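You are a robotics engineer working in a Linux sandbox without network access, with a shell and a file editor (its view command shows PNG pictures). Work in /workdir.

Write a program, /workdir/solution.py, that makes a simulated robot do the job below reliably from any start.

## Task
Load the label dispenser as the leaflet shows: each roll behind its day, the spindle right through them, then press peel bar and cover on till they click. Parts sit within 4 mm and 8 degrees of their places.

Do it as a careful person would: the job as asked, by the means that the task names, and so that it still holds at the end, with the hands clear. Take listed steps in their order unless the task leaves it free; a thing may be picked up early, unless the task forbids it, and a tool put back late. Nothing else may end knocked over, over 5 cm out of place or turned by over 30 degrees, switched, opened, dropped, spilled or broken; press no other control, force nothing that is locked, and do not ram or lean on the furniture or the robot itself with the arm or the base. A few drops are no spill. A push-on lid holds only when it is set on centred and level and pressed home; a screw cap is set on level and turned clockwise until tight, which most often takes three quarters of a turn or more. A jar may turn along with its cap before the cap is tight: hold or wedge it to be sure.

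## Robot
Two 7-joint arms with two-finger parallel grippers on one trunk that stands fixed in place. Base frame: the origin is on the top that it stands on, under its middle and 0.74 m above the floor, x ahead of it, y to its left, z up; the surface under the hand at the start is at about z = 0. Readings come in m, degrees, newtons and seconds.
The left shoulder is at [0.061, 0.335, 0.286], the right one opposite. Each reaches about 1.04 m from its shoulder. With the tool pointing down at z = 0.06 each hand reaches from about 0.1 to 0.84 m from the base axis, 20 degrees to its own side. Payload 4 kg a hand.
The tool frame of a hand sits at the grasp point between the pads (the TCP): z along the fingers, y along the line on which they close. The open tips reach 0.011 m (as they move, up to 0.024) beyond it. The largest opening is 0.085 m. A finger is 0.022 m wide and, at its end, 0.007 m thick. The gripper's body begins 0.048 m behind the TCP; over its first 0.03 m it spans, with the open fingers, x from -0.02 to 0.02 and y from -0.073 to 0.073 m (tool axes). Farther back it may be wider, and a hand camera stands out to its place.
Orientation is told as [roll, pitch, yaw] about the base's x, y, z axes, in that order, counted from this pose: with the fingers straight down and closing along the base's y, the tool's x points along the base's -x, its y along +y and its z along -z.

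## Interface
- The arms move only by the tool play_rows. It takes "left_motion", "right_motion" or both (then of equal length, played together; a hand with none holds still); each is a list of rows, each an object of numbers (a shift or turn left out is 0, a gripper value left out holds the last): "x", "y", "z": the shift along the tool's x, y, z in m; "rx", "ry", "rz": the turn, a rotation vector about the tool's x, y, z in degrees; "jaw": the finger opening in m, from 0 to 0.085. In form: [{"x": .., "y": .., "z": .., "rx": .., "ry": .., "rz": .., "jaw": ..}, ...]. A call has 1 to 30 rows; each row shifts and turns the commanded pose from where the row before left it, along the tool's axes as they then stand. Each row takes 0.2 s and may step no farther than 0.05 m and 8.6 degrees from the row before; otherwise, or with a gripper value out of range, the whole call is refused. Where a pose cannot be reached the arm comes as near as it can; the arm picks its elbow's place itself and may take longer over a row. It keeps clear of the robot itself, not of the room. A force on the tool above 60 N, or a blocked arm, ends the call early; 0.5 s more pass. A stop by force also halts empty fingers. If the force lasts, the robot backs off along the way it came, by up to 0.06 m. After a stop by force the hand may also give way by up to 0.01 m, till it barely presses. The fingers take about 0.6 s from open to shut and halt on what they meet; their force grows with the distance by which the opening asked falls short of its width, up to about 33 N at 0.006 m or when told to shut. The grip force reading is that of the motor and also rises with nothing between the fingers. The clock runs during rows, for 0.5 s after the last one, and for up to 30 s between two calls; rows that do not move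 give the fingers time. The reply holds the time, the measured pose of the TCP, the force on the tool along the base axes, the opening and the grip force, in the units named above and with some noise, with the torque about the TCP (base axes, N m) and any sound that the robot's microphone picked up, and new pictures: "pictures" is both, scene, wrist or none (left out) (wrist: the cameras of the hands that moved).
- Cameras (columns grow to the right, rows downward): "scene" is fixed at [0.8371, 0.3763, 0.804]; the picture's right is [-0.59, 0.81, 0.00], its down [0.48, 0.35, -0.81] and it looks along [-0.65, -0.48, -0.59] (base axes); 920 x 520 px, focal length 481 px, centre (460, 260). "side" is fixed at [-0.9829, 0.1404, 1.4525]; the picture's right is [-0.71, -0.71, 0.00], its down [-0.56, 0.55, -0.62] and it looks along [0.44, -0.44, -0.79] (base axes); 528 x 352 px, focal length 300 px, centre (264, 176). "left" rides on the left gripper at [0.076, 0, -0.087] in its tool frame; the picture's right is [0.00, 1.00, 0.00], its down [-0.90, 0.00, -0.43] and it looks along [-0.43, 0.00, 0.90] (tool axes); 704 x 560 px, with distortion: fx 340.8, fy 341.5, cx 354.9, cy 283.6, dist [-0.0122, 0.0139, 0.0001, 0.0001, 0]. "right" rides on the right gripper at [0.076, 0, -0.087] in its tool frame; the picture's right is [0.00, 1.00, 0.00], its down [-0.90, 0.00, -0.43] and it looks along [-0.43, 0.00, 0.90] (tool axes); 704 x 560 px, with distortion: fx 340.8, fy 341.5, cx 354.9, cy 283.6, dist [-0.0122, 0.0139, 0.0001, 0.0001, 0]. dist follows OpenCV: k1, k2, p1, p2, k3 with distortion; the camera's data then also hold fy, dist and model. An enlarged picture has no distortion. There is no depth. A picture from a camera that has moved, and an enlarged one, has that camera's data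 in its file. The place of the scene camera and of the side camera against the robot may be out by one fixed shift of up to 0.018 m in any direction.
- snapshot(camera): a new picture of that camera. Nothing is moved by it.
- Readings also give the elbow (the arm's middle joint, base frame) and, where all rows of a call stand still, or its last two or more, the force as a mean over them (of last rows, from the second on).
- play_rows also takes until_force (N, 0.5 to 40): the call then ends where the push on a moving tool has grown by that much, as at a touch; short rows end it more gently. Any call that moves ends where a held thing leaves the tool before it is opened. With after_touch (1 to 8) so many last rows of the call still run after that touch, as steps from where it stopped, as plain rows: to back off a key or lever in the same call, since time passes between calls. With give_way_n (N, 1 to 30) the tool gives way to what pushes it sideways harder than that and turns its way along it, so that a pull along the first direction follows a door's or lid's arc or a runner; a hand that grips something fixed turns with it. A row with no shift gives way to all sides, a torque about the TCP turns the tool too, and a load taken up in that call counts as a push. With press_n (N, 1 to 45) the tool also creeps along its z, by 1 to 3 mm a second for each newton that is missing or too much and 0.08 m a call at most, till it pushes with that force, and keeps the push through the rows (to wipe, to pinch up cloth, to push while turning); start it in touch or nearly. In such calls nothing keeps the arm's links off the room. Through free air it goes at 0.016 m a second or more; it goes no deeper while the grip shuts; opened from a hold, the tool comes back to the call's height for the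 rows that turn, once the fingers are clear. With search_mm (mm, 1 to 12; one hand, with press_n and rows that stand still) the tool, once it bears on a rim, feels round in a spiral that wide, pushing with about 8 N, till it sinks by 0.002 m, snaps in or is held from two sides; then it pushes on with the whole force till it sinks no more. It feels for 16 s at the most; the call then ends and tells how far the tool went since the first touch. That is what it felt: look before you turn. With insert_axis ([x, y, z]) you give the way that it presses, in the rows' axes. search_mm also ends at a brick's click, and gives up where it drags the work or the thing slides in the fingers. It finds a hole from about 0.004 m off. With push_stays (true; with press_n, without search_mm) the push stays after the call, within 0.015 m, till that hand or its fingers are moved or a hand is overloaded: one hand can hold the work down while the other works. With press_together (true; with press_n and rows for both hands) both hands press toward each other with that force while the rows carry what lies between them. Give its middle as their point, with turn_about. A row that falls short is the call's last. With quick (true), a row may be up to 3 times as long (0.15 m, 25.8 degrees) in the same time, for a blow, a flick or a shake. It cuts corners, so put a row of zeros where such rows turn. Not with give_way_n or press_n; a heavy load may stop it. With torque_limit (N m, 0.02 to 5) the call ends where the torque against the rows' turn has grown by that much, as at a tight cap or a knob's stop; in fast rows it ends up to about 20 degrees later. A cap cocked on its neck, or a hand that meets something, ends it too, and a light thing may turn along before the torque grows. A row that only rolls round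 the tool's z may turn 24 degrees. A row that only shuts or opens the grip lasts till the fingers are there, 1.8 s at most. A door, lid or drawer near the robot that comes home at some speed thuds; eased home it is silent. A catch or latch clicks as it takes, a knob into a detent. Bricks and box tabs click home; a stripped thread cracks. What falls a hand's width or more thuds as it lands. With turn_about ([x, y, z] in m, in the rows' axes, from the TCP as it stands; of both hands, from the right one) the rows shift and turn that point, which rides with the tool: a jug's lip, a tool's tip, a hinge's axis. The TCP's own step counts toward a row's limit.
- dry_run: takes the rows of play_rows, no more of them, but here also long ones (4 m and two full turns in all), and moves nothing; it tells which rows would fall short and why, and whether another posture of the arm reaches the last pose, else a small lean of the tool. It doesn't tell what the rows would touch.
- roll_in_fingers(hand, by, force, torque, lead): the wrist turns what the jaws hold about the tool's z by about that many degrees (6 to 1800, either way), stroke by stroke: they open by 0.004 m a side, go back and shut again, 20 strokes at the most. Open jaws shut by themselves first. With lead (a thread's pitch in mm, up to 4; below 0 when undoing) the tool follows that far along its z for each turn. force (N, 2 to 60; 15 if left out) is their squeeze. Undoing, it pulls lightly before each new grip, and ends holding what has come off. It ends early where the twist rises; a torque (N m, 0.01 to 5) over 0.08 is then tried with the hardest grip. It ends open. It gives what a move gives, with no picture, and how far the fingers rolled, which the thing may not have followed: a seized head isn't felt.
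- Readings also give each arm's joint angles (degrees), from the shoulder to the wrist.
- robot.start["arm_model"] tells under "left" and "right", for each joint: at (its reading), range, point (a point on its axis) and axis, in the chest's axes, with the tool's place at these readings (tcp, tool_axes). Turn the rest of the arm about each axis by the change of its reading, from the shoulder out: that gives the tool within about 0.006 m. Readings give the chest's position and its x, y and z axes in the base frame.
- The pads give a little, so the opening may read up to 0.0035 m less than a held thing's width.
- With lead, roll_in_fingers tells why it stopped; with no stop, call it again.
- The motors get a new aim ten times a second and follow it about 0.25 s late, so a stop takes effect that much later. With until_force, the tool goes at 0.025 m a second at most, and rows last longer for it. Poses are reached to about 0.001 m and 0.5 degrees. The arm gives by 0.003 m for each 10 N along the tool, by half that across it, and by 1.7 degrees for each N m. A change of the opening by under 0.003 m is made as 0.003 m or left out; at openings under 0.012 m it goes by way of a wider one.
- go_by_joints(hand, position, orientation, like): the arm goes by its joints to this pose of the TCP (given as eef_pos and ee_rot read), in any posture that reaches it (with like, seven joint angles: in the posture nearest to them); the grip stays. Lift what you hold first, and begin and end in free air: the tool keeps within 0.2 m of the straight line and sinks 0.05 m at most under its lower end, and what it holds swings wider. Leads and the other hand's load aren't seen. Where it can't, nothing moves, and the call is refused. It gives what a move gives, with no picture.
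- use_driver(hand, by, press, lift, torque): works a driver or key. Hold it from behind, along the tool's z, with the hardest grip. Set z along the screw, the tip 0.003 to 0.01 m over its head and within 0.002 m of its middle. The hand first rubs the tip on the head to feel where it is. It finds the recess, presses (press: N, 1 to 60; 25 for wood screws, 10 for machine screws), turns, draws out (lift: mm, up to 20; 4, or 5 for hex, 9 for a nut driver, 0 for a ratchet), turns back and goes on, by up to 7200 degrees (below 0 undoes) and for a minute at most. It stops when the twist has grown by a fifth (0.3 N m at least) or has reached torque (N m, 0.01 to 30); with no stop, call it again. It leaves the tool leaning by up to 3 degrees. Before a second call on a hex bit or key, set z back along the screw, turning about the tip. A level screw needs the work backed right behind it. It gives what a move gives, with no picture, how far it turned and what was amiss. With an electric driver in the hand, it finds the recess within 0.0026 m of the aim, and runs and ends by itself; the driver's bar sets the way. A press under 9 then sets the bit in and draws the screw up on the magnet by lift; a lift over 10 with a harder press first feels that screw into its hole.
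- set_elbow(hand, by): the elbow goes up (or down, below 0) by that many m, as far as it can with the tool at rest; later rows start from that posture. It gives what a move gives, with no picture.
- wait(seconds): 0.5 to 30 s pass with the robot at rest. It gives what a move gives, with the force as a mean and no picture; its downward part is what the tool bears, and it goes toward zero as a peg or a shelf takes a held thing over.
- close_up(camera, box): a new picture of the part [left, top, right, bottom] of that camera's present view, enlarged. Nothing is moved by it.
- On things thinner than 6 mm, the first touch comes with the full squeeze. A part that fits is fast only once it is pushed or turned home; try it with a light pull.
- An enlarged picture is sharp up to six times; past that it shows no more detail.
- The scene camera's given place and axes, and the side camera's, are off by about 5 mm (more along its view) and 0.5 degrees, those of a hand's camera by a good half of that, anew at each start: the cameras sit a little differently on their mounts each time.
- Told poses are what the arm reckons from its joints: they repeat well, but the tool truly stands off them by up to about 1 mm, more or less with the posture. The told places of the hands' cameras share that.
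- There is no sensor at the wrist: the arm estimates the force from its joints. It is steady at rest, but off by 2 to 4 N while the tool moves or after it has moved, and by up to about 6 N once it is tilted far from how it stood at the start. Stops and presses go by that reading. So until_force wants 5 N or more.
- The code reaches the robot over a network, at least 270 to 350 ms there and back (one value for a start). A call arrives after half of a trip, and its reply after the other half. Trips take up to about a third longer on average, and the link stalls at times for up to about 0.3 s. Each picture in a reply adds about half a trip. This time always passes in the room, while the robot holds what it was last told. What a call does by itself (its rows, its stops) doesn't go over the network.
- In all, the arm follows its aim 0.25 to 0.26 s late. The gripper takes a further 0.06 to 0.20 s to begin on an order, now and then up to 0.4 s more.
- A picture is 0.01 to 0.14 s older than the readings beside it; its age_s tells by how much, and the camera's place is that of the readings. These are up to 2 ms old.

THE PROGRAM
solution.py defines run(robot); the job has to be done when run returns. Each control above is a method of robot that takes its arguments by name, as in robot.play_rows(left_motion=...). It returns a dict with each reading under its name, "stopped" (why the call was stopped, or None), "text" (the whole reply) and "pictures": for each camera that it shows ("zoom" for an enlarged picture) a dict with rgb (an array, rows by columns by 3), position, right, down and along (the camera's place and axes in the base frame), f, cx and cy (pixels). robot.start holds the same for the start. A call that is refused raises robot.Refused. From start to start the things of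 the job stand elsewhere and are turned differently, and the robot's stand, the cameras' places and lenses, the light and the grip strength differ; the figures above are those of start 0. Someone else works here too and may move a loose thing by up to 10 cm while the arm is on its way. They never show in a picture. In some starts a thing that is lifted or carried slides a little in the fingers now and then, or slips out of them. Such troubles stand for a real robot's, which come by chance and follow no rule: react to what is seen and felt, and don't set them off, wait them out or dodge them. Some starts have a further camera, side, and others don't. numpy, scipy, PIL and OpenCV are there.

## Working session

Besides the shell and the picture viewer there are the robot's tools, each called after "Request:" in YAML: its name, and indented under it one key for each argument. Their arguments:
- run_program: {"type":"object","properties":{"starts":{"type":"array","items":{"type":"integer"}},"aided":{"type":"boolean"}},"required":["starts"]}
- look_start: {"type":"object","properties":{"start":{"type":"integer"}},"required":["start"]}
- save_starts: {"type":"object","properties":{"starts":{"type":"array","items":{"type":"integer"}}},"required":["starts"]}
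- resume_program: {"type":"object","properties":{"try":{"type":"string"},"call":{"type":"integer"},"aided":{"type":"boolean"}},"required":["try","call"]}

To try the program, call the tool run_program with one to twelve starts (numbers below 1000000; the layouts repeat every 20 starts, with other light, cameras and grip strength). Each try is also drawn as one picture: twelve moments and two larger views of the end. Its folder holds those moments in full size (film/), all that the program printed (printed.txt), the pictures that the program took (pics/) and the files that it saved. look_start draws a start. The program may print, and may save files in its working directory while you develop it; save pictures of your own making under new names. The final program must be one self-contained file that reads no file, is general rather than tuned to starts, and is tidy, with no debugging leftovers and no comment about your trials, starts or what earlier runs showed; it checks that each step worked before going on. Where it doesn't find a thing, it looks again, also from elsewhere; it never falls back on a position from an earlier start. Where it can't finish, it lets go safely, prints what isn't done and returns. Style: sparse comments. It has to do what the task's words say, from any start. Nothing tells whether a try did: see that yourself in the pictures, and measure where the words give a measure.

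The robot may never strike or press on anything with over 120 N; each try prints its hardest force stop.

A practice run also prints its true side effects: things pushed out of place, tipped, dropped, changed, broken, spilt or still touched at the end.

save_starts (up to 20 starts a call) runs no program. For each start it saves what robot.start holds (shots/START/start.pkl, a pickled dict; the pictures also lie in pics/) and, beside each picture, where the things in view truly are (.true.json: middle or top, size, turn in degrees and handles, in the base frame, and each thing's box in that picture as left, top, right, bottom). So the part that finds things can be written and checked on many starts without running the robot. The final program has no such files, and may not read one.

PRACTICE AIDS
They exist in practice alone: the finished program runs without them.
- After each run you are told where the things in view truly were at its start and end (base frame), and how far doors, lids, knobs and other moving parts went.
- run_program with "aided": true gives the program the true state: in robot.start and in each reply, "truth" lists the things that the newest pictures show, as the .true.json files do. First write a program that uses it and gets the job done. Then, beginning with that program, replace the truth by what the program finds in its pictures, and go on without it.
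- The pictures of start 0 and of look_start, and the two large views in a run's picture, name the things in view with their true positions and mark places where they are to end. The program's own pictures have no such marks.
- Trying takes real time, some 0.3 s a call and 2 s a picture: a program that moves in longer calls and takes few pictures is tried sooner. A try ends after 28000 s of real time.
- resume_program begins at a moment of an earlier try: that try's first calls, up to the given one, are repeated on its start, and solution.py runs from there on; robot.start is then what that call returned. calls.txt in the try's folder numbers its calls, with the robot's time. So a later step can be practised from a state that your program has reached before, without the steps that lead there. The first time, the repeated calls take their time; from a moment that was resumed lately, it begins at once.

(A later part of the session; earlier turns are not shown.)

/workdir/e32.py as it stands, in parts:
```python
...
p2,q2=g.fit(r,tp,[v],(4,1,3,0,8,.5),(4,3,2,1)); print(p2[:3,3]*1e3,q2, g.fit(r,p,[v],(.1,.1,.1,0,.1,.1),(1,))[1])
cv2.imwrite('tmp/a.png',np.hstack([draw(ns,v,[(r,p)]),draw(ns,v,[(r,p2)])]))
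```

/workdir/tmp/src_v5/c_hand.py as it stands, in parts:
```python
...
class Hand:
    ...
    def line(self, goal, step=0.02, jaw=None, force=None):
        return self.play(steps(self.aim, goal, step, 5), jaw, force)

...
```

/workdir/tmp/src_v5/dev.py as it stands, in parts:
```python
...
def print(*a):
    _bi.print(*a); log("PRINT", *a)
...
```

Request:
run_program:
  starts: [140,141,142,143,145,146,147,149,153,154,155,157]

```text
start 140: the program ran to its end; ended at 647 s after 328 calls; force stops 0; side effects: none; picture: runs/048_start140/film.png
truly, at the start (base frame, m): label dispenser middle [0.28, -0.039, 0.032], turned 151.0 degrees; monday label roll middle [0.244, 0.243, 0.034], turned 7.0 degrees; tuesday label roll middle [0.339, 0.17, 0.034], turned 7.0 degrees; wednesday label roll middle [0.319, 0.336, 0.034], turned 7.0 degrees; thursday label roll middle [0.251, 0.187, 0.034], turned 7.0 degrees; friday label roll middle [0.326, 0.281, 0.034], turned 7.0 degrees; saturday label roll middle [0.237, 0.298, 0.034], turned 7.0 degrees; sunday label roll middle [0.332, 0.225, 0.034], turned 7.0 degrees; roll spindle middle [0.312, -0.322, 0.021], turned 179.0 degrees; peel bar middle [0.346, -0.32, 0.023], turned -91.0 degrees; dispenser cover middle [0.413, -0.321, 0.025], turned -91.0 degrees; label dispenser leaflet middle [0.581, -0.036, 0.133], turned -87.0 degrees; parts rest middle [0.371, -0.32, 0.01], turned -91.0 degrees; roll board middle [0.286, 0.248, 0.007], turned -83.0 degrees
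truly, at the end (base frame, m): label dispenser middle [0.256, -0.024, 0.032], turned -90.0 degrees; monday label roll middle [0.283, 0.065, 0.036], turned 0.0 degrees; tuesday label roll middle [0.283, 0.036, 0.035], turned 180.0 degrees; wednesday label roll middle [0.283, 0.006, 0.035], turned 180.0 degrees; thursday label roll middle [0.283, -0.024, 0.035], turned 180.0 degrees; friday label roll middle [0.283, -0.054, 0.035], turned 180.0 degrees; saturday label roll middle [0.283, -0.084, 0.036], turned 0.0 degrees; sunday label roll middle [0.283, -0.115, 0.035], turned 180.0 degrees; roll spindle middle [0.283, -0.038, 0.034], turned -180.0 degrees; peel bar middle [0.227, -0.024, 0.023], turned -90.0 degrees; dispenser cover middle [0.283, -0.024, 0.065], turned -90.0 degrees; parts rest middle [0.372, -0.32, 0.01], turned -91.0 degrees; green t-shirt middle [0.392, -0.728, 0.044], its own corners (two of the hem, then the upper outer ends) [[0.297, -0.737, 0.005], [0.402, -0.708, 0.002], [0.311, -0.857, 0.012], [0.322, -0.668, 0.001]], the middle of its top edge [0.503, -0.76, 0.005], 12% lying open; roll board middle [0.286, 0.248, 0.007], turned -83.0 degrees

start 141: the program ran to its end; ended at 658 s after 323 calls; force stops 0; side effects: none; picture: runs/048_start141/film.png
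truly, at the start (base frame, m): label dispenser middle [0.257, 0.014, 0.032], turned -151.0 degrees; monday label roll middle [0.257, 0.294, 0.034], turned 2.0 degrees; tuesday label roll middle [0.346, 0.213, 0.034], turned 2.0 degrees; wednesday label roll middle [0.34, 0.381, 0.034], turned 2.0 degrees; thursday label roll middle [0.259, 0.238, 0.034], turned 2.0 degrees; friday label roll middle [0.342, 0.325, 0.034], turned 2.0 degrees; saturday label roll middle [0.255, 0.35, 0.034], turned 2.0 degrees; sunday label roll middle [0.344, 0.269, 0.034], turned 2.0 degrees; roll spindle middle [0.316, -0.272, 0.021], turned 180.0 degrees; peel bar middle [0.35, -0.27, 0.023], turned -90.0 degrees; dispenser cover middle [0.417, -0.27, 0.025], turned -90.0 degrees; label dispenser leaflet middle [0.565, 0.117, 0.133], turned -79.0 degrees; parts rest middle [0.375, -0.27, 0.01], turned -90.0 degrees; roll board middle [0.3, 0.295, 0.007], turned -88.0 degrees
truly, at the end (base frame, m): label dispenser middle [0.255, 0.02, 0.032], turned -90.0 degrees; monday label roll middle [0.282, 0.109, 0.036], turned 0.0 degrees; tuesday label roll middle [0.282, 0.079, 0.035], turned 180.0 degrees; wednesday label roll middle [0.282, 0.049, 0.035], turned 180.0 degrees; thursday label roll middle [0.282, 0.019, 0.036], turned 0.0 degrees; friday label roll middle [0.282, -0.011, 0.035], turned 180.0 degrees; saturday label roll middle [0.282, -0.041, 0.036], turned 0.0 degrees; sunday label roll middle [0.282, -0.07, 0.035], turned 180.0 degrees; roll spindle middle [0.282, 0.006, 0.034], turned 180.0 degrees; peel bar middle [0.226, 0.02, 0.023], turned -90.0 degrees; dispenser cover middle [0.282, 0.02, 0.065], turned -90.0 degrees; green t-shirt middle [0.392, -0.678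, 0.044], its own corners (two of the hem, then the upper outer ends) [[0.297, -0.687, 0.005], [0.402, -0.658, 0.002], [0.311, -0.807, 0.012], [0.322, -0.618, 0.001]], the middle of its top edge [0.503, -0.71, 0.005], 12% lying open; parts rest middle [0.375, -0.27, 0.01], turned -90.0 degrees; roll board middle [0.3, 0.295, 0.007], turned -88.0 degrees; label dispenser leaflet middle [0.569, 0.122, 0.133], turned -81.0 degrees
truly, parts that move: brown delivery carton back bottom flap turns from 90 (shut) to 0 (open) degrees: 0 at the start, 0 to 0 on the way, 0 at the end; brown delivery carton left bottom flap turns from 90 (shut) to 0 (open) degrees: 0 at the start, 0 to 0 on the way, 0 at the end

start 142: the program ran to its end; ended at 625 s after 313 calls; force stops 0; side effects: none; picture: runs/048_start142/film.png
truly, at the start (base frame, m): label dispenser middle [0.333, 0.137, 0.032], turned 84.0 degrees; monday label roll middle [0.249, 0.391, 0.034], turned 10.0 degrees; tuesday label roll middle [0.349, 0.324, 0.034], turned 10.0 degrees; wednesday label roll middle [0.319, 0.489, 0.034], turned 10.0 degrees; thursday label roll middle [0.259, 0.336, 0.034], turned 10.0 degrees; friday label roll middle [0.329, 0.434, 0.034], turned 10.0 degrees; saturday label roll middle [0.239, 0.446, 0.034], turned 10.0 degrees; sunday label roll middle [0.339, 0.379, 0.034], turned 10.0 degrees; roll spindle middle [0.315, -0.174, 0.021], turned 179.0 degrees; peel bar middle [0.349, -0.172, 0.023], turned -91.0 degrees; dispenser cover middle [0.416, -0.173, 0.025], turned -91.0 degrees; label dispenser leaflet middle [0.582, 0.077, 0.133], turned -87.0 degrees; parts rest middle [0.374, -0.173, 0.01], turned -91.0 degrees; roll board middle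 [0.292, 0.399, 0.007], turned -80.0 degrees
truly, at the end (base frame, m): label dispenser middle [0.257, 0.12, 0.032], turned -90.0 degrees; monday label roll middle [0.284, 0.211, 0.035], turned 0.0 degrees; tuesday label roll middle [0.284, 0.181, 0.035], turned 180.0 degrees; wednesday label roll middle [0.284, 0.151, 0.035], turned 180.0 degrees; thursday label roll middle [0.284, 0.121, 0.036], turned 0.0 degrees; friday label roll middle [0.284, 0.091, 0.035], turned 180.0 degrees; saturday label roll middle [0.284, 0.061, 0.035], turned 0.0 degrees; sunday label roll middle [0.284, 0.031, 0.035], turned 0.0 degrees; roll spindle middle [0.284, 0.106, 0.034], turned 180.0 degrees; peel bar middle [0.228, 0.12, 0.023], turned -90.0 degrees; dispenser cover middle [0.284, 0.12, 0.065], turned -90.0 degrees; green t-shirt middle [0.392, -0.578, 0.044], its own corners (two of the hem, then the upper outer ends) [[0.297, -0.587, 0.005], [0.402, -0.558, 0.002], [0.311, -0.707, 0.012], [0.322, -0.518, 0.001]], the middle of its top edge [0.503, -0.61, 0.005], 12% lying open; roll board middle [0.291, 0.399, 0.007], turned -80.0 degrees; parts rest middle [0.374, -0.173, 0.01], turned -91.0 degrees; label dispenser leaflet middle [0.582, 0.077, 0.133], turned -87.0 degrees

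start 143: the program ran to its end; ended at 639 s after 316 calls; force stops 0; side effects: none; picture: runs/048_start143/film.png
truly, at the start (base frame, m): label dispenser middle [0.285, 0.023, 0.032], turned 128.0 degrees; monday label roll middle [0.248, 0.315, 0.034], turned -3.0 degrees; tuesday label roll middle [0.33, 0.227, 0.034], turned -3.0 degrees; wednesday label roll middle [0.339, 0.394, 0.034], turned -3.0 degrees; thursday label roll middle [0.246, 0.259, 0.034], turned -3.0 degrees; friday label roll middle [0.336, 0.339, 0.034], turned -3.0 degrees; saturday label roll middle [0.251, 0.371, 0.034], turned -3.0 degrees; sunday label roll middle [0.333, 0.283, 0.034], turned -3.0 degrees; roll spindle middle [0.308, -0.284, 0.021], turned 180.0 degrees; peel bar middle [0.342, -0.282, 0.023], turned -90.0 degrees; dispenser cover middle [0.409, -0.283, 0.025], turned -90.0 degrees; label dispenser leaflet middle [0.576, 0.057, 0.133], turned -90.0 degrees; roll board middle [0.291, 0.313, 0.007], turned -93.0 degrees; parts rest middle [0.367, -0.283, 0.01], turned -90.0 degrees
truly, at the end (base frame, m): label dispenser middle [0.256, 0.026, 0.032], turned -90.0 degrees; monday label roll middle [0.283, 0.116, 0.036], turned 0.0 degrees; tuesday label roll middle [0.283, 0.086, 0.035], turned 180.0 degrees; wednesday label roll middle [0.283, 0.056, 0.035], turned 180.0 degrees; thursday label roll middle [0.283, 0.026, 0.036], turned 0.0 degrees; friday label roll middle [0.283, -0.003, 0.035], turned 180.0 degrees; saturday label roll middle [0.283, -0.034, 0.036], turned 0.0 degrees; sunday label roll middle [0.283, -0.064, 0.035], turned 180.0 degrees; roll spindle middle [0.283, 0.012, 0.034], turned -180.0 degrees; peel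 bar middle [0.227, 0.025, 0.023], turned -90.0 degrees; dispenser cover middle [0.283, 0.026, 0.065], turned -90.0 degrees; green t-shirt middle [0.392, -0.678, 0.044], its own corners (two of the hem, then the upper outer ends) [[0.297, -0.687, 0.005], [0.402, -0.658, 0.002], [0.311, -0.807, 0.012], [0.322, -0.618, 0.001]], the middle of its top edge [0.503, -0.71, 0.005], 12% lying open; parts rest middle [0.367, -0.282, 0.01], turned -90.0 degrees; roll board middle [0.292, 0.313, 0.007], turned -93.0 degrees

start 145: the program ran to its end; ended at 668 s after 317 calls; force stops 0; side effects: none; picture: runs/048_start145/film.png
truly, at the start (base frame, m): label dispenser middle [0.258, 0.026, 0.032], turned 176.0 degrees; monday label roll middle [0.252, 0.312, 0.034], turned 4.0 degrees; tuesday label roll middle [0.343, 0.234, 0.034], turned 4.0 degrees; wednesday label roll middle [0.332, 0.401, 0.034], turned 4.0 degrees; thursday label roll middle [0.255, 0.256, 0.034], turned 4.0 degrees; friday label roll middle [0.336, 0.345, 0.034], turned 4.0 degrees; saturday label roll middle [0.248, 0.368, 0.034], turned 4.0 degrees; sunday label roll middle [0.339, 0.29, 0.034], turned 4.0 degrees; roll spindle middle [0.307, -0.253, 0.021], turned -177.0 degrees; peel bar middle [0.341, -0.25, 0.023], turned -87.0 degrees; dispenser cover middle [0.408, -0.247, 0.025], turned -87.0 degrees; label dispenser leaflet middle [0.576, 0.016, 0.133], turned -89.0 degrees; parts rest middle [0.366, -0.248, 0.01], turned -87.0 degrees; roll board middle [0.295, 0.315, 0.007], turned -86.0 degrees; rinse pipe middle [0.52, 0.4, -0.155], turned -90.0 degrees
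truly, at the end (base frame, m): label dispenser middle [0.256, 0.044, 0.032], turned -90.0 degrees; monday label roll middle [0.282, 0.133, 0.036], turned 0.0 degrees; tuesday label roll middle [0.282, 0.104, 0.035], turned 0.0 degrees; wednesday label roll middle [0.282, 0.074, 0.035], turned 180.0 degrees; thursday label roll middle [0.283, 0.043, 0.036], turned 0.0 degrees; friday label roll middle [0.283, 0.013, 0.035], turned 180.0 degrees; saturday label roll middle [0.283, -0.017, 0.035], turned 0.0 degrees; sunday label roll middle [0.283, -0.046, 0.035], turned 180.0 degrees; roll spindle middle [0.283, 0.03, 0.034], turned -180.0 degrees; peel bar middle [0.227, 0.044, 0.023], turned -90.0 degrees; dispenser cover middle [0.283, 0.044, 0.065], turned -90.0 degrees; green t-shirt middle [0.392, -0.678, 0.044], its own corners (two of the hem, then the upper outer ends) [[0.297, -0.687, 0.005], [0.402, -0.658, 0.002], [0.311, -0.807, 0.012], [0.322, -0.618, 0.001]], the middle of its top edge [0.503, -0.71, 0.005], 12% lying open; roll board middle [0.297, 0.315, 0.007], turned -86.0 degrees; parts rest middle [0.366, -0.248, 0.01], turned -87.0 degrees; rinse pipe middle [0.52, 0.4, -0.155], turned -90.0 degrees
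truly, parts that move: brown delivery carton back wall turns from 90 (shut) to 0 (open) degrees: 178 at the start, 178 to 178 on the way, 178 at the end; brown delivery carton back top flap turns from 90 (shut) to 0 (open) degrees: 0 at the start, 0 to 0 on the way, 0 at the end; brown delivery carton left wall turns from 90 (shut) to 0 (open) degrees: 2 at the start, 2 to 2 on the way, 2 at the end; brown delivery carton left top flap turns from 90 (shut) to 0 (open) degrees: 0 at the start, 0 to 0 on the way, 0 at the end

start 146: the program ran to its end; ended at 656 s after 314 calls; force stops 0; side effects: none; picture: runs/048_start146/film.png
truly, at the start (base frame, m): label dispenser middle [0.294, 0.119, 0.032], turned -175.0 degrees; monday label roll middle [0.246, 0.353, 0.034], turned 9.0 degrees; tuesday label roll middle [0.344, 0.284, 0.034], turned 9.0 degrees; wednesday label roll middle [0.317, 0.45, 0.034], turned 9.0 degrees; thursday label roll middle [0.255, 0.298, 0.034], turned 9.0 degrees; friday label roll middle [0.326, 0.395, 0.034], turned 9.0 degrees; saturday label roll middle [0.236, 0.408, 0.034], turned 9.0 degrees; sunday label roll middle [0.335, 0.34, 0.034], turned 9.0 degrees; roll spindle middle [0.314, -0.229, 0.021], turned 179.0 degrees; peel bar middle [0.349, -0.227, 0.023], turned -91.0 degrees; dispenser cover middle [0.416, -0.229, 0.025], turned -91.0 degrees; label dispenser leaflet middle [0.579, 0.042, 0.133], turned -93.0 degrees; roll board middle [0.288, 0.36, 0.007], turned -81.0 degrees; parts rest middle [0.374, -0.228, 0.01], turned -91.0 degrees; pipe rest middle [0.52, 0.45, -0.173], turned -90.0 degrees
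truly, at the end (base frame, m): label dispenser middle [0.256, 0.072, 0.032], turned -90.0 degrees; monday label roll middle [0.283, 0.163, 0.036], turned 0.0 degrees; tuesday label roll middle [0.283, 0.133, 0.035], turned 180.0 degrees; wednesday label roll middle [0.283, 0.103, 0.035], turned 180.0 degrees; thursday label roll middle [0.283, 0.073, 0.036], turned 0.0 degrees; friday label roll middle [0.282, 0.043, 0.035], turned 180.0 degrees; saturday label roll middle [0.282, 0.013, 0.036], turned 0.0 degrees; sunday label roll middle [0.282, -0.017, 0.035], turned 180.0 degrees; roll spindle middle [0.283, 0.058, 0.034], turned 180.0 degrees; peel bar middle [0.227, 0.072, 0.023], turned -90.0 degrees; dispenser cover middle [0.283, 0.072, 0.065], turned -90.0 degrees; green t-shirt middle [0.392, -0.627, 0.044], its own corners (two of the hem, then the upper outer ends) [[0.297, -0.637, 0.005], [0.402, -0.608, 0.002], [0.312, -0.757, 0.012], [0.322, -0.567, 0.001]], the middle of its top edge [0.503, -0.66, 0.005], 12% lying open; roll board middle [0.287, 0.36, 0.007], turned -80.0 degrees; parts rest middle [0.374, -0.228, 0.01], turned -91.0 degrees
truly, parts that move: brown delivery carton back wall turns from 90 (shut) to 0 (open) degrees: 178 at the start, 178 to 178 on the way, 178 at the end; brown delivery carton back top flap turns from 90 (shut) to 0 (open) degrees: 0 at the start, 0 to 0 on the way, 0 at the end; brown delivery carton left wall turns from 90 (shut) to 0 (open) degrees: 2 at the start, 2 to 2 on the way, 2 at the end; brown delivery carton left top flap turns from 90 (shut) to 0 (open) degrees: 0 at the start, 0 to 0 on the way, 0 at the end

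start 147: the program ran to its end; ended at 637 s after 320 calls; force stops 0; side effects: none; picture: runs/048_start147/film.png
truly, at the start (base frame, m): label dispenser middle [0.248, 0.014, 0.032], turned -99.0 degrees; monday label roll middle [0.245, 0.284, 0.034], turned 10.0 degrees; tuesday label roll middle [0.344, 0.217, 0.034], turned 10.0 degrees; wednesday label roll middle [0.315, 0.382, 0.034], turned 10.0 degrees; thursday label roll middle [0.255, 0.229, 0.034], turned 10.0 degrees; friday label roll middle [0.325, 0.327, 0.034], turned 10.0 degrees; saturday label roll middle [0.235, 0.339, 0.034], turned 10.0 degrees; sunday label roll middle [0.335, 0.272, 0.034], turned 10.0 degrees; roll spindle middle [0.316, -0.272, 0.021], turned 180.0 degrees; peel bar middle [0.358, -0.252, 0.023], turned 90.0 degrees; dispenser cover middle [0.417, -0.27, 0.025], turned -90.0 degrees; label dispenser leaflet middle [0.582, 0.042, 0.133], turned -92.0 degrees; parts rest middle [0.375, -0.27, 0.01], turned -90.0 degrees; roll board middle [0.287, 0.292, 0.007], turned -80.0 degrees
truly, at the end (base frame, m): label dispenser middle [0.255, 0.019, 0.032], turned -90.0 degrees; monday label roll middle [0.282, 0.11, 0.036], turned 0.0 degrees; tuesday label roll middle [0.282, 0.08, 0.035], turned 0.0 degrees; wednesday label roll middle [0.282, 0.049, 0.035], turned 0.0 degrees; thursday label roll middle [0.282, 0.02, 0.036], turned 0.0 degrees; friday label roll middle [0.282, -0.01, 0.035], turned 180.0 degrees; saturday label roll middle [0.282, -0.04, 0.035], turned 0.0 degrees; sunday label roll middle [0.282, -0.07, 0.035], turned 180.0 degrees; roll spindle middle [0.282, 0.005, 0.034], turned -180.0 degrees; peel bar middle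 [0.226, 0.019, 0.023], turned 90.0 degrees; dispenser cover middle [0.282, 0.019, 0.065], turned -90.0 degrees; green t-shirt middle [0.392, -0.678, 0.044], its own corners (two of the hem, then the upper outer ends) [[0.297, -0.687, 0.005], [0.402, -0.658, 0.002], [0.311, -0.807, 0.012], [0.322, -0.618, 0.001]], the middle of its top edge [0.503, -0.71, 0.005], 12% lying open; parts rest middle [0.375, -0.27, 0.01], turned -90.0 degrees; roll board middle [0.288, 0.292, 0.007], turned -80.0 degrees; rinse pipe middle [0.52, 0.4, -0.155], turned -90.0 degrees
truly, parts that move: brown delivery carton back wall turns from 90 (shut) to 0 (open) degrees: 178 at the start, 178 to 178 on the way, 178 at the end; brown delivery carton back top flap turns from 90 (shut) to 0 (open) degrees: 0 at the start, 0 to 0 on the way, 0 at the end; brown delivery carton left wall turns from 90 (shut) to 0 (open) degrees: 2 at the start, 2 to 2 on the way, 2 at the end; brown delivery carton left top flap turns from 90 (shut) to 0 (open) degrees: 0 at the start, 0 to 0 on the way, 0 at the end

start 149: the program ran to its end; ended at 615 s after 311 calls; force stops 0; side effects: none; picture: runs/048_start149/film.png
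truly, at the start (base frame, m): label dispenser middle [0.262, 0.038, 0.032], turned -102.0 degrees; monday label roll middle [0.237, 0.305, 0.034], turned 7.0 degrees; tuesday label roll middle [0.332, 0.231, 0.034], turned 7.0 degrees; wednesday label roll middle [0.313, 0.398, 0.034], turned 7.0 degrees; thursday label roll middle [0.244, 0.249, 0.034], turned 7.0 degrees; friday label roll middle [0.319, 0.342, 0.034], turned 7.0 degrees; saturday label roll middle [0.231, 0.36, 0.034], turned 7.0 degrees; sunday label roll middle [0.326, 0.287, 0.034], turned 7.0 degrees; roll spindle middle [0.304, -0.269, 0.021], turned -178.0 degrees; peel bar middle [0.338, -0.265, 0.023], turned -88.0 degrees; dispenser cover middle [0.405, -0.263, 0.025], turned -88.0 degrees; label dispenser leaflet middle [0.546, 0.143, 0.133], turned -86.0 degrees; roll board middle [0.28, 0.31, 0.007], turned -83.0 degrees; parts rest middle [0.363, -0.264, 0.01], turned -88.0 degrees
truly, at the end (base frame, m): label dispenser middle [0.256, 0.025, 0.032], turned -90.0 degrees; monday label roll middle [0.283, 0.115, 0.036], turned 0.0 degrees; tuesday label roll middle [0.283, 0.085, 0.035], turned 180.0 degrees; wednesday label roll middle [0.283, 0.055, 0.035], turned 180.0 degrees; thursday label roll middle [0.283, 0.025, 0.036], turned 0.0 degrees; friday label roll middle [0.283, -0.005, 0.035], turned 180.0 degrees; saturday label roll middle [0.283, -0.035, 0.036], turned 0.0 degrees; sunday label roll middle [0.282, -0.065, 0.035], turned 180.0 degrees; roll spindle middle [0.283, 0.011, 0.034], turned 180.0 degrees; peel bar middle [0.227, 0.025, 0.023], turned -90.0 degrees; dispenser cover middle [0.283, 0.025, 0.065], turned -90.0 degrees; green t-shirt middle [0.392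, -0.678, 0.044], its own corners (two of the hem, then the upper outer ends) [[0.297, -0.687, 0.005], [0.402, -0.658, 0.002], [0.311, -0.807, 0.012], [0.322, -0.618, 0.001]], the middle of its top edge [0.503, -0.71, 0.005], 12% lying open; parts rest middle [0.363, -0.264, 0.01], turned -88.0 degrees; roll board middle [0.279, 0.31, 0.007], turned -83.0 degrees; label dispenser leaflet middle [0.546, 0.143, 0.133], turned -86.0 degrees
truly, parts that move: brown delivery carton back bottom flap turns from 90 (shut) to 0 (open) degrees: 0 at the start, 0 to 0 on the way, 0 at the end; brown delivery carton left bottom flap turns from 90 (shut) to 0 (open) degrees: 0 at the start, 0 to 0 on the way, 0 at the end

start 153: the program ran to its end; ended at 644 s after 328 calls; force stops 0; side effects: none; picture: runs/048_start153/film.png
truly, at the start (base frame, m): label dispenser middle [0.289, 0.144, 0.032], turned -72.0 degrees; monday label roll middle [0.257, 0.416, 0.034], turned -5.0 degrees; tuesday label roll middle [0.335, 0.325, 0.034], turned -5.0 degrees; wednesday label roll middle [0.349, 0.493, 0.034], turned -5.0 degrees; thursday label roll middle [0.252, 0.36, 0.034], turned -5.0 degrees; friday label roll middle [0.345, 0.437, 0.034], turned -5.0 degrees; saturday label roll middle [0.261, 0.472, 0.034], turned -5.0 degrees; sunday label roll middle [0.34, 0.381, 0.034], turned -5.0 degrees; roll spindle middle [0.304, -0.164, 0.021], turned -177.0 degrees; peel bar middle [0.338, -0.16, 0.023], turned -87.0 degrees; dispenser cover middle [0.405, -0.157, 0.025], turned -87.0 degrees; label dispenser leaflet middle [0.583, 0.139, 0.133], turned -89.0 degrees; roll board middle [0.299, 0.413, 0.007], turned -95.0 degrees; parts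 rest middle [0.363, -0.159, 0.01], turned -87.0 degrees
truly, at the end (base frame, m): label dispenser middle [0.255, 0.14, 0.032], turned -90.0 degrees; monday label roll middle [0.283, 0.231, 0.035], turned 180.0 degrees; tuesday label roll middle [0.283, 0.201, 0.035], turned 180.0 degrees; wednesday label roll middle [0.282, 0.171, 0.035], turned 180.0 degrees; thursday label roll middle [0.282, 0.141, 0.036], turned 0.0 degrees; friday label roll middle [0.282, 0.111, 0.035], turned 180.0 degrees; saturday label roll middle [0.282, 0.081, 0.035], turned 180.0 degrees; sunday label roll middle [0.282, 0.051, 0.035], turned 180.0 degrees; roll spindle middle [0.282, 0.126, 0.034], turned 180.0 degrees; peel bar middle [0.226, 0.141, 0.023], turned -90.0 degrees; dispenser cover middle [0.282, 0.14, 0.065], turned -90.0 degrees; green t-shirt middle [0.392, -0.578, 0.044], its own corners (two of the hem, then the upper outer ends) [[0.297, -0.587, 0.005], [0.402, -0.558, 0.002], [0.311, -0.707, 0.012], [0.322, -0.518, 0.001]], the middle of its top edge [0.503, -0.61, 0.005], 12% lying open; roll board middle [0.298, 0.413, 0.007], turned -95.0 degrees; label dispenser leaflet middle [0.583, 0.139, 0.133], turned -89.0 degrees; parts rest middle [0.364, -0.159, 0.01], turned -87.0 degrees; rinse pipe middle [0.52, 0.5, -0.155], turned -90.0 degrees

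start 154: the program ran to its end; ended at 646 s after 341 calls; force stops 0; side effects: none; picture: runs/048_start154/film.png
truly, at the start (base frame, m): label dispenser middle [0.259, 0.054, 0.032], turned -97.0 degrees; monday label roll middle [0.253, 0.312, 0.034], turned 4.0 degrees; tuesday label roll middle [0.345, 0.234, 0.034], turned 4.0 degrees; wednesday label roll middle [0.333, 0.402, 0.034], turned 4.0 degrees; thursday label roll middle [0.257, 0.256, 0.034], turned 4.0 degrees; friday label roll middle [0.337, 0.346, 0.034], turned 4.0 degrees; saturday label roll middle [0.249, 0.368, 0.034], turned 4.0 degrees; sunday label roll middle [0.341, 0.29, 0.034], turned 4.0 degrees; roll spindle middle [0.304, -0.284, 0.021], turned -174.0 degrees; peel bar middle [0.337, -0.279, 0.023], turned -84.0 degrees; dispenser cover middle [0.404, -0.272, 0.025], turned -84.0 degrees; label dispenser leaflet middle [0.541, 0.125, 0.133], turned -91.0 degrees; roll board middle [0.296, 0.315, 0.007], turned -86.0 degrees; parts rest middle [0.362, -0.276, 0.01], turned -84.0 degrees
truly, at the end (base frame, m): label dispenser middle [0.255, 0.03, 0.032], turned -90.0 degrees; monday label roll middle [0.282, 0.12, 0.036], turned 0.0 degrees; tuesday label roll middle [0.282, 0.09, 0.035], turned 180.0 degrees; wednesday label roll middle [0.282, 0.061, 0.035], turned 180.0 degrees; thursday label roll middle [0.282, 0.03, 0.036], turned 0.0 degrees; friday label roll middle [0.282, 0.001, 0.035], turned 180.0 degrees; saturday label roll middle [0.282, -0.029, 0.036], turned 0.0 degrees; sunday label roll middle [0.282, -0.059, 0.035], turned 180.0 degrees; roll spindle middle [0.282, 0.016, 0.034], turned 180.0 degrees; peel bar middle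 [0.226, 0.03, 0.023], turned -90.0 degrees; dispenser cover middle [0.282, 0.03, 0.065], turned -90.0 degrees; green t-shirt middle [0.392, -0.678, 0.044], its own corners (two of the hem, then the upper outer ends) [[0.297, -0.687, 0.005], [0.402, -0.658, 0.002], [0.311, -0.807, 0.012], [0.322, -0.618, 0.001]], the middle of its top edge [0.503, -0.71, 0.005], 12% lying open; parts rest middle [0.363, -0.276, 0.01], turned -84.0 degrees; roll board middle [0.295, 0.315, 0.007], turned -86.0 degrees; label dispenser leaflet middle [0.541, 0.125, 0.133], turned -91.0 degrees; rinse pipe middle [0.52, 0.4, -0.155], turned -90.0 degrees
truly, parts that move: brown delivery carton back wall turns from 90 (shut) to 0 (open) degrees: 178 at the start, 178 to 178 on the way, 178 at the end; brown delivery carton back bottom flap turns from 90 (shut) to 0 (open) degrees: 0 at the start, 0 to 0 on the way, 0 at the end; brown delivery carton left wall turns from 90 (shut) to 0 (open) degrees: 2 at the start, 2 to 2 on the way, 2 at the end; brown delivery carton left top flap turns from 90 (shut) to 0 (open) degrees: 0 at the start, 0 to 0 on the way, 0 at the end; brown delivery carton left bottom flap turns from 90 (shut) to 0 (open) degrees: 0 at the start, 0 to 0 on the way, 0 at the end
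peel bar: it slipped out of the fingers

start 155: the program ran to its end; ended at 650 s after 313 calls; force stops 0; side effects: none; picture: runs/048_start155/film.png
truly, at the start (base frame, m): label dispenser middle [0.276, 0.034, 0.032], turned 103.0 degrees; monday label roll middle [0.248, 0.312, 0.034], turned 1.0 degrees; tuesday label roll middle [0.336, 0.23, 0.034], turned 1.0 degrees; wednesday label roll middle [0.333, 0.398, 0.034], turned 1.0 degrees; thursday label roll middle [0.249, 0.256, 0.034], turned 1.0 degrees; friday label roll middle [0.334, 0.342, 0.034], turned 1.0 degrees; saturday label roll middle [0.247, 0.368, 0.034], turned 1.0 degrees; sunday label roll middle [0.335, 0.286, 0.034], turned 1.0 degrees; roll spindle middle [0.306, -0.305, 0.021], turned 178.0 degrees; peel bar middle [0.341, -0.304, 0.023], turned -92.0 degrees; dispenser cover middle [0.399, -0.318, 0.025], turned 92.0 degrees; label dispenser leaflet middle [0.574, 0.018, 0.133], turned -91.0 degrees; roll board middle [0.291, 0.313, 0.007], turned -89.0 degrees; parts rest middle [0.366, -0.305, 0.01], turned -92.0 degrees
truly, at the end (base frame, m): label dispenser middle [0.256, 0.031, 0.032], turned -90.0 degrees; monday label roll middle [0.284, 0.121, 0.036], turned 0.0 degrees; tuesday label roll middle [0.284, 0.09, 0.035], turned 180.0 degrees; wednesday label roll middle [0.284, 0.061, 0.035], turned 180.0 degrees; thursday label roll middle [0.283, 0.03, 0.036], turned 0.0 degrees; friday label roll middle [0.283, 0.001, 0.035], turned 180.0 degrees; saturday label roll middle [0.283, -0.029, 0.036], turned 0.0 degrees; sunday label roll middle [0.283, -0.06, 0.035], turned 180.0 degrees; roll spindle middle [0.284, 0.017, 0.034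], turned 180.0 degrees; peel bar middle [0.227, 0.031, 0.023], turned -90.0 degrees; dispenser cover middle [0.283, 0.031, 0.065], turned 90.0 degrees; parts rest middle [0.366, -0.305, 0.01], turned -92.0 degrees; green t-shirt middle [0.392, -0.677, 0.044], its own corners (two of the hem, then the upper outer ends) [[0.297, -0.687, 0.005], [0.402, -0.658, 0.002], [0.312, -0.807, 0.012], [0.322, -0.617, 0.001]], the middle of its top edge [0.503, -0.71, 0.005], 12% lying open; roll board middle [0.292, 0.313, 0.007], turned -89.0 degrees

start 157: the program ran to its end; ended at 628 s after 318 calls; force stops 0; side effects: none; picture: runs/048_start157/film.png
truly, at the start (base frame, m): label dispenser middle [0.268, -0.011, 0.032], turned 7.0 degrees; monday label roll middle [0.236, 0.3, 0.034], turned 4.0 degrees; tuesday label roll middle [0.328, 0.222, 0.034], turned 4.0 degrees; wednesday label roll middle [0.317, 0.389, 0.034], turned 4.0 degrees; thursday label roll middle [0.24, 0.244, 0.034], turned 4.0 degrees; friday label roll middle [0.32, 0.333, 0.034], turned 4.0 degrees; saturday label roll middle [0.233, 0.356, 0.034], turned 4.0 degrees; sunday label roll middle [0.324, 0.278, 0.034], turned 4.0 degrees; roll spindle middle [0.307, -0.264, 0.021], turned -178.0 degrees; peel bar middle [0.341, -0.26, 0.023], turned -88.0 degrees; dispenser cover middle [0.408, -0.258, 0.025], turned -88.0 degrees; label dispenser leaflet middle [0.574, 0.042, 0.133], turned -93.0 degrees; roll board middle [0.279, 0.303, 0.007], turned -86.0 degrees; parts rest middle [0.366, -0.26, 0.01], turned -88.0 degrees
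truly, at the end (base frame, m): label dispenser middle [0.256, 0.027, 0.032], turned -90.0 degrees; monday label roll middle [0.282, 0.118, 0.036], turned 0.0 degrees; tuesday label roll middle [0.282, 0.087, 0.035], turned 180.0 degrees; wednesday label roll middle [0.283, 0.058, 0.035], turned -180.0 degrees; thursday label roll middle [0.283, 0.028, 0.036], turned 0.0 degrees; friday label roll middle [0.283, -0.002, 0.035], turned -180.0 degrees; saturday label roll middle [0.283, -0.032, 0.036], turned 0.0 degrees; sunday label roll middle [0.283, -0.062, 0.035], turned 180.0 degrees; roll spindle middle [0.283, 0.013, 0.034], turned -180.0 degrees; peel bar middle [0.227, 0.027, 0.023], turned -90.0 degrees; dispenser cover middle [0.283, 0.027, 0.065], turned -90.0 degrees; green t-shirt middle [0.392, -0.678, 0.044], its own corners (two of the hem, then the upper outer ends) [[0.297, -0.687, 0.005], [0.402, -0.658, 0.002], [0.311, -0.807, 0.012], [0.322, -0.618, 0.001]], the middle of its top edge [0.503, -0.71, 0.005], 12% lying open; parts rest middle [0.366, -0.26, 0.01], turned -88.0 degrees; roll board middle [0.279, 0.303, 0.007], turned -86.0 degrees
```

View /workdir/runs/048_start141/film.png

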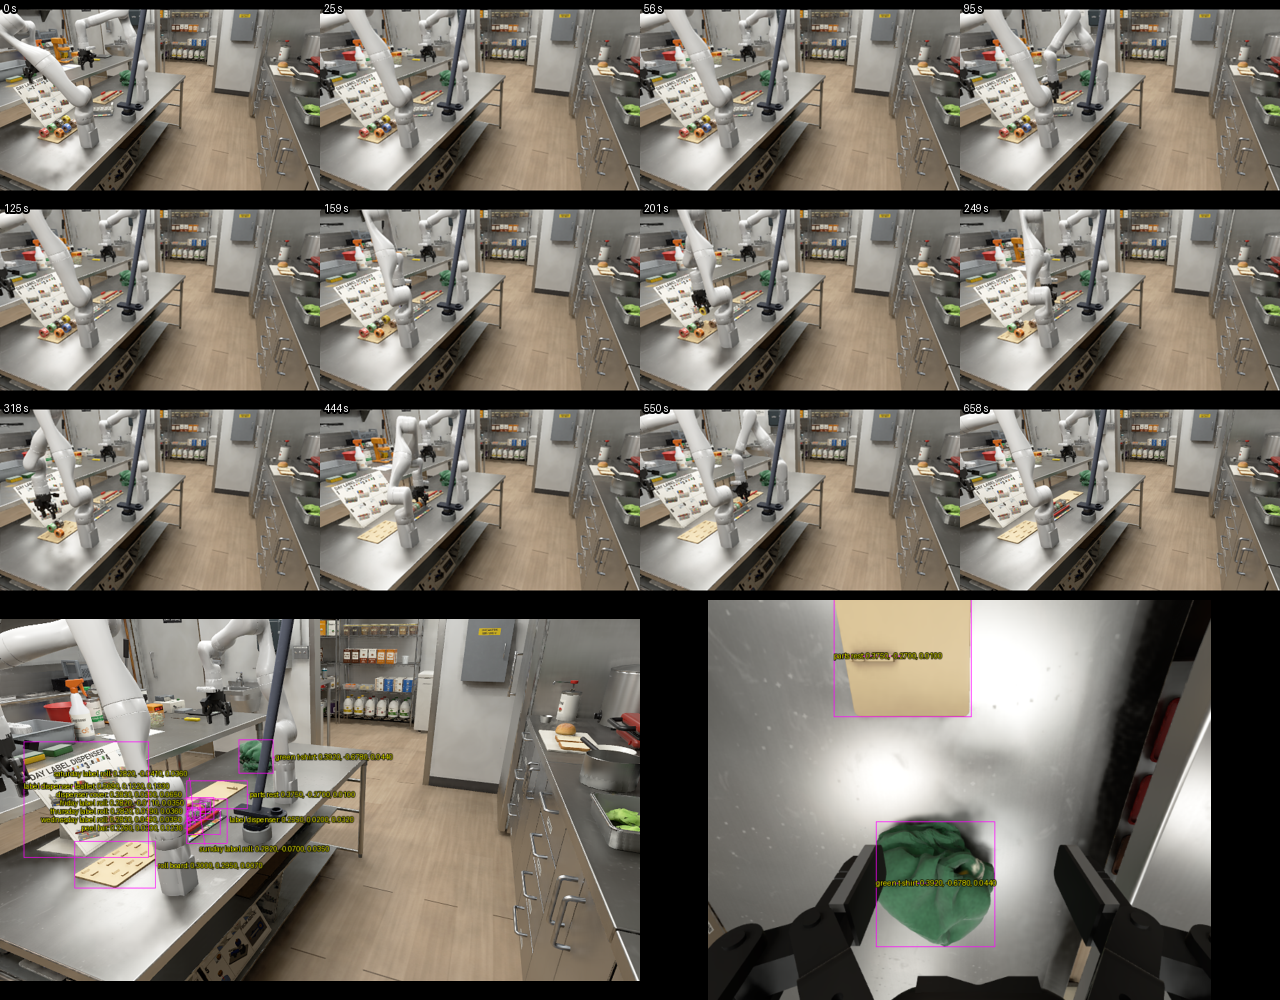

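```bash
cd /workdir && ls runs/048_start141 runs/048_start141/film; head -60 runs/048_start141/calls.txt | cut -c1-260; cat runs/048_start*/printed.txt
```

```text
runs/048_start141:
calls.txt
film
film.png
pics
printed.txt
solution.py

runs/048_start141/film:
00_0s.png
01_25s.png
02_56s.png
03_95s.png
04_125s.png
05_159s.png
06_201s.png
07_249s.png
08_318s.png
09_444s.png
10_550s.png
11_658s.png
1 1.2 s play_rows
2 5.3 s go_by_joints
3 6.7 s play_rows
4 9.6 s go_by_joints
5 12.6 s play_rows
6 13.0 s snapshot
7 16.2 s play_rows
8 19.3 s play_rows
9 19.7 s snapshot
10 24.9 s play_rows
11 30.1 s play_rows
12 30.4 s close_up
13 34.6 s play_rows
14 35.0 s close_up
15 42.0 s play_rows
16 43.1 s play_rows
17 43.5 s close_up
18 47.7 s play_rows
19 48.1 s close_up
20 56.3 s play_rows
21 61.0 s play_rows
22 61.5 s close_up
23 65.4 s play_rows
24 65.8 s close_up
25 73.0 s play_rows
26 74.1 s play_rows
27 74.4 s close_up
28 78.7 s play_rows
29 79.0 s close_up
30 84.0 s play_rows
31 84.3 s close_up
32 89.3 s play_rows
33 94.5 s play_rows
34 97.3 s play_rows
35 97.6 s snapshot
36 100.2 s play_rows
37 100.5 s snapshot
38 102.7 s play_rows
39 104.3 s play_rows
40 105.4 s play_rows
41 109.7 s play_rows
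42 111.7 s play_rows
43 113.2 s play_rows
44 114.4 s play_rows
45 116.1 s play_rows
46 117.3 s play_rows
47 119.4 s play_rows
48 119.8 s close_up
49 125.2 s play_rows
50 128.0 s play_rows
51 128.3 s close_up
52 133.3 s play_rows
53 133.7 s close_up
54 136.3 s play_rows
55 136.7 s close_up
56 143.2 s play_rows
57 145.4 s play_rows
58 145.9 s close_up
59 148.5 s play_rows
60 148.9 s close_up
peel bar: it slipped out of the fingers
```

```bash
cd /workdir && python3 - <<'E'
import cv2,glob,numpy as np
fs=sorted(glob.glob('runs/048_start141/film/*.png'))
ims=[cv2.imread(f) for f in fs]
print(ims[0].shape)
H,W=ims[0].shape[:2]
tiles=[]
for f,im in zip(fs,ims):
    c=im[int(H*.28):int(H*.72),0:int(W*.33)]
    c=cv2.resize(c,(400,300),interpolation=cv2.INTER_CUBIC).copy()
    for x in range(0,400,50): cv2.line(c,(x,0),(x,300),(0,0,255),1)
    cv2.putText(c,f.split('/')[-1],(5,20),0,0.6,(0,255,255),2)
    tiles.append(c)
cv2.imwrite('tmp/a.png',np.vstack([np.hstack(tiles[i:i+4]) for i in (0,4,8)]))
E
ls runs | grep -E "start(1|21|41|61|81|101|121|141)$"; grep -h "leaflet" -r runs/*start81/ --include=*.txt | head -3
```

```text
(400, 640, 3)
005_start1
006_start1
007_start1
008_start1
009_start1
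010_start1
011_start1
020_start1
039_start41
044_start81
048_start141
```

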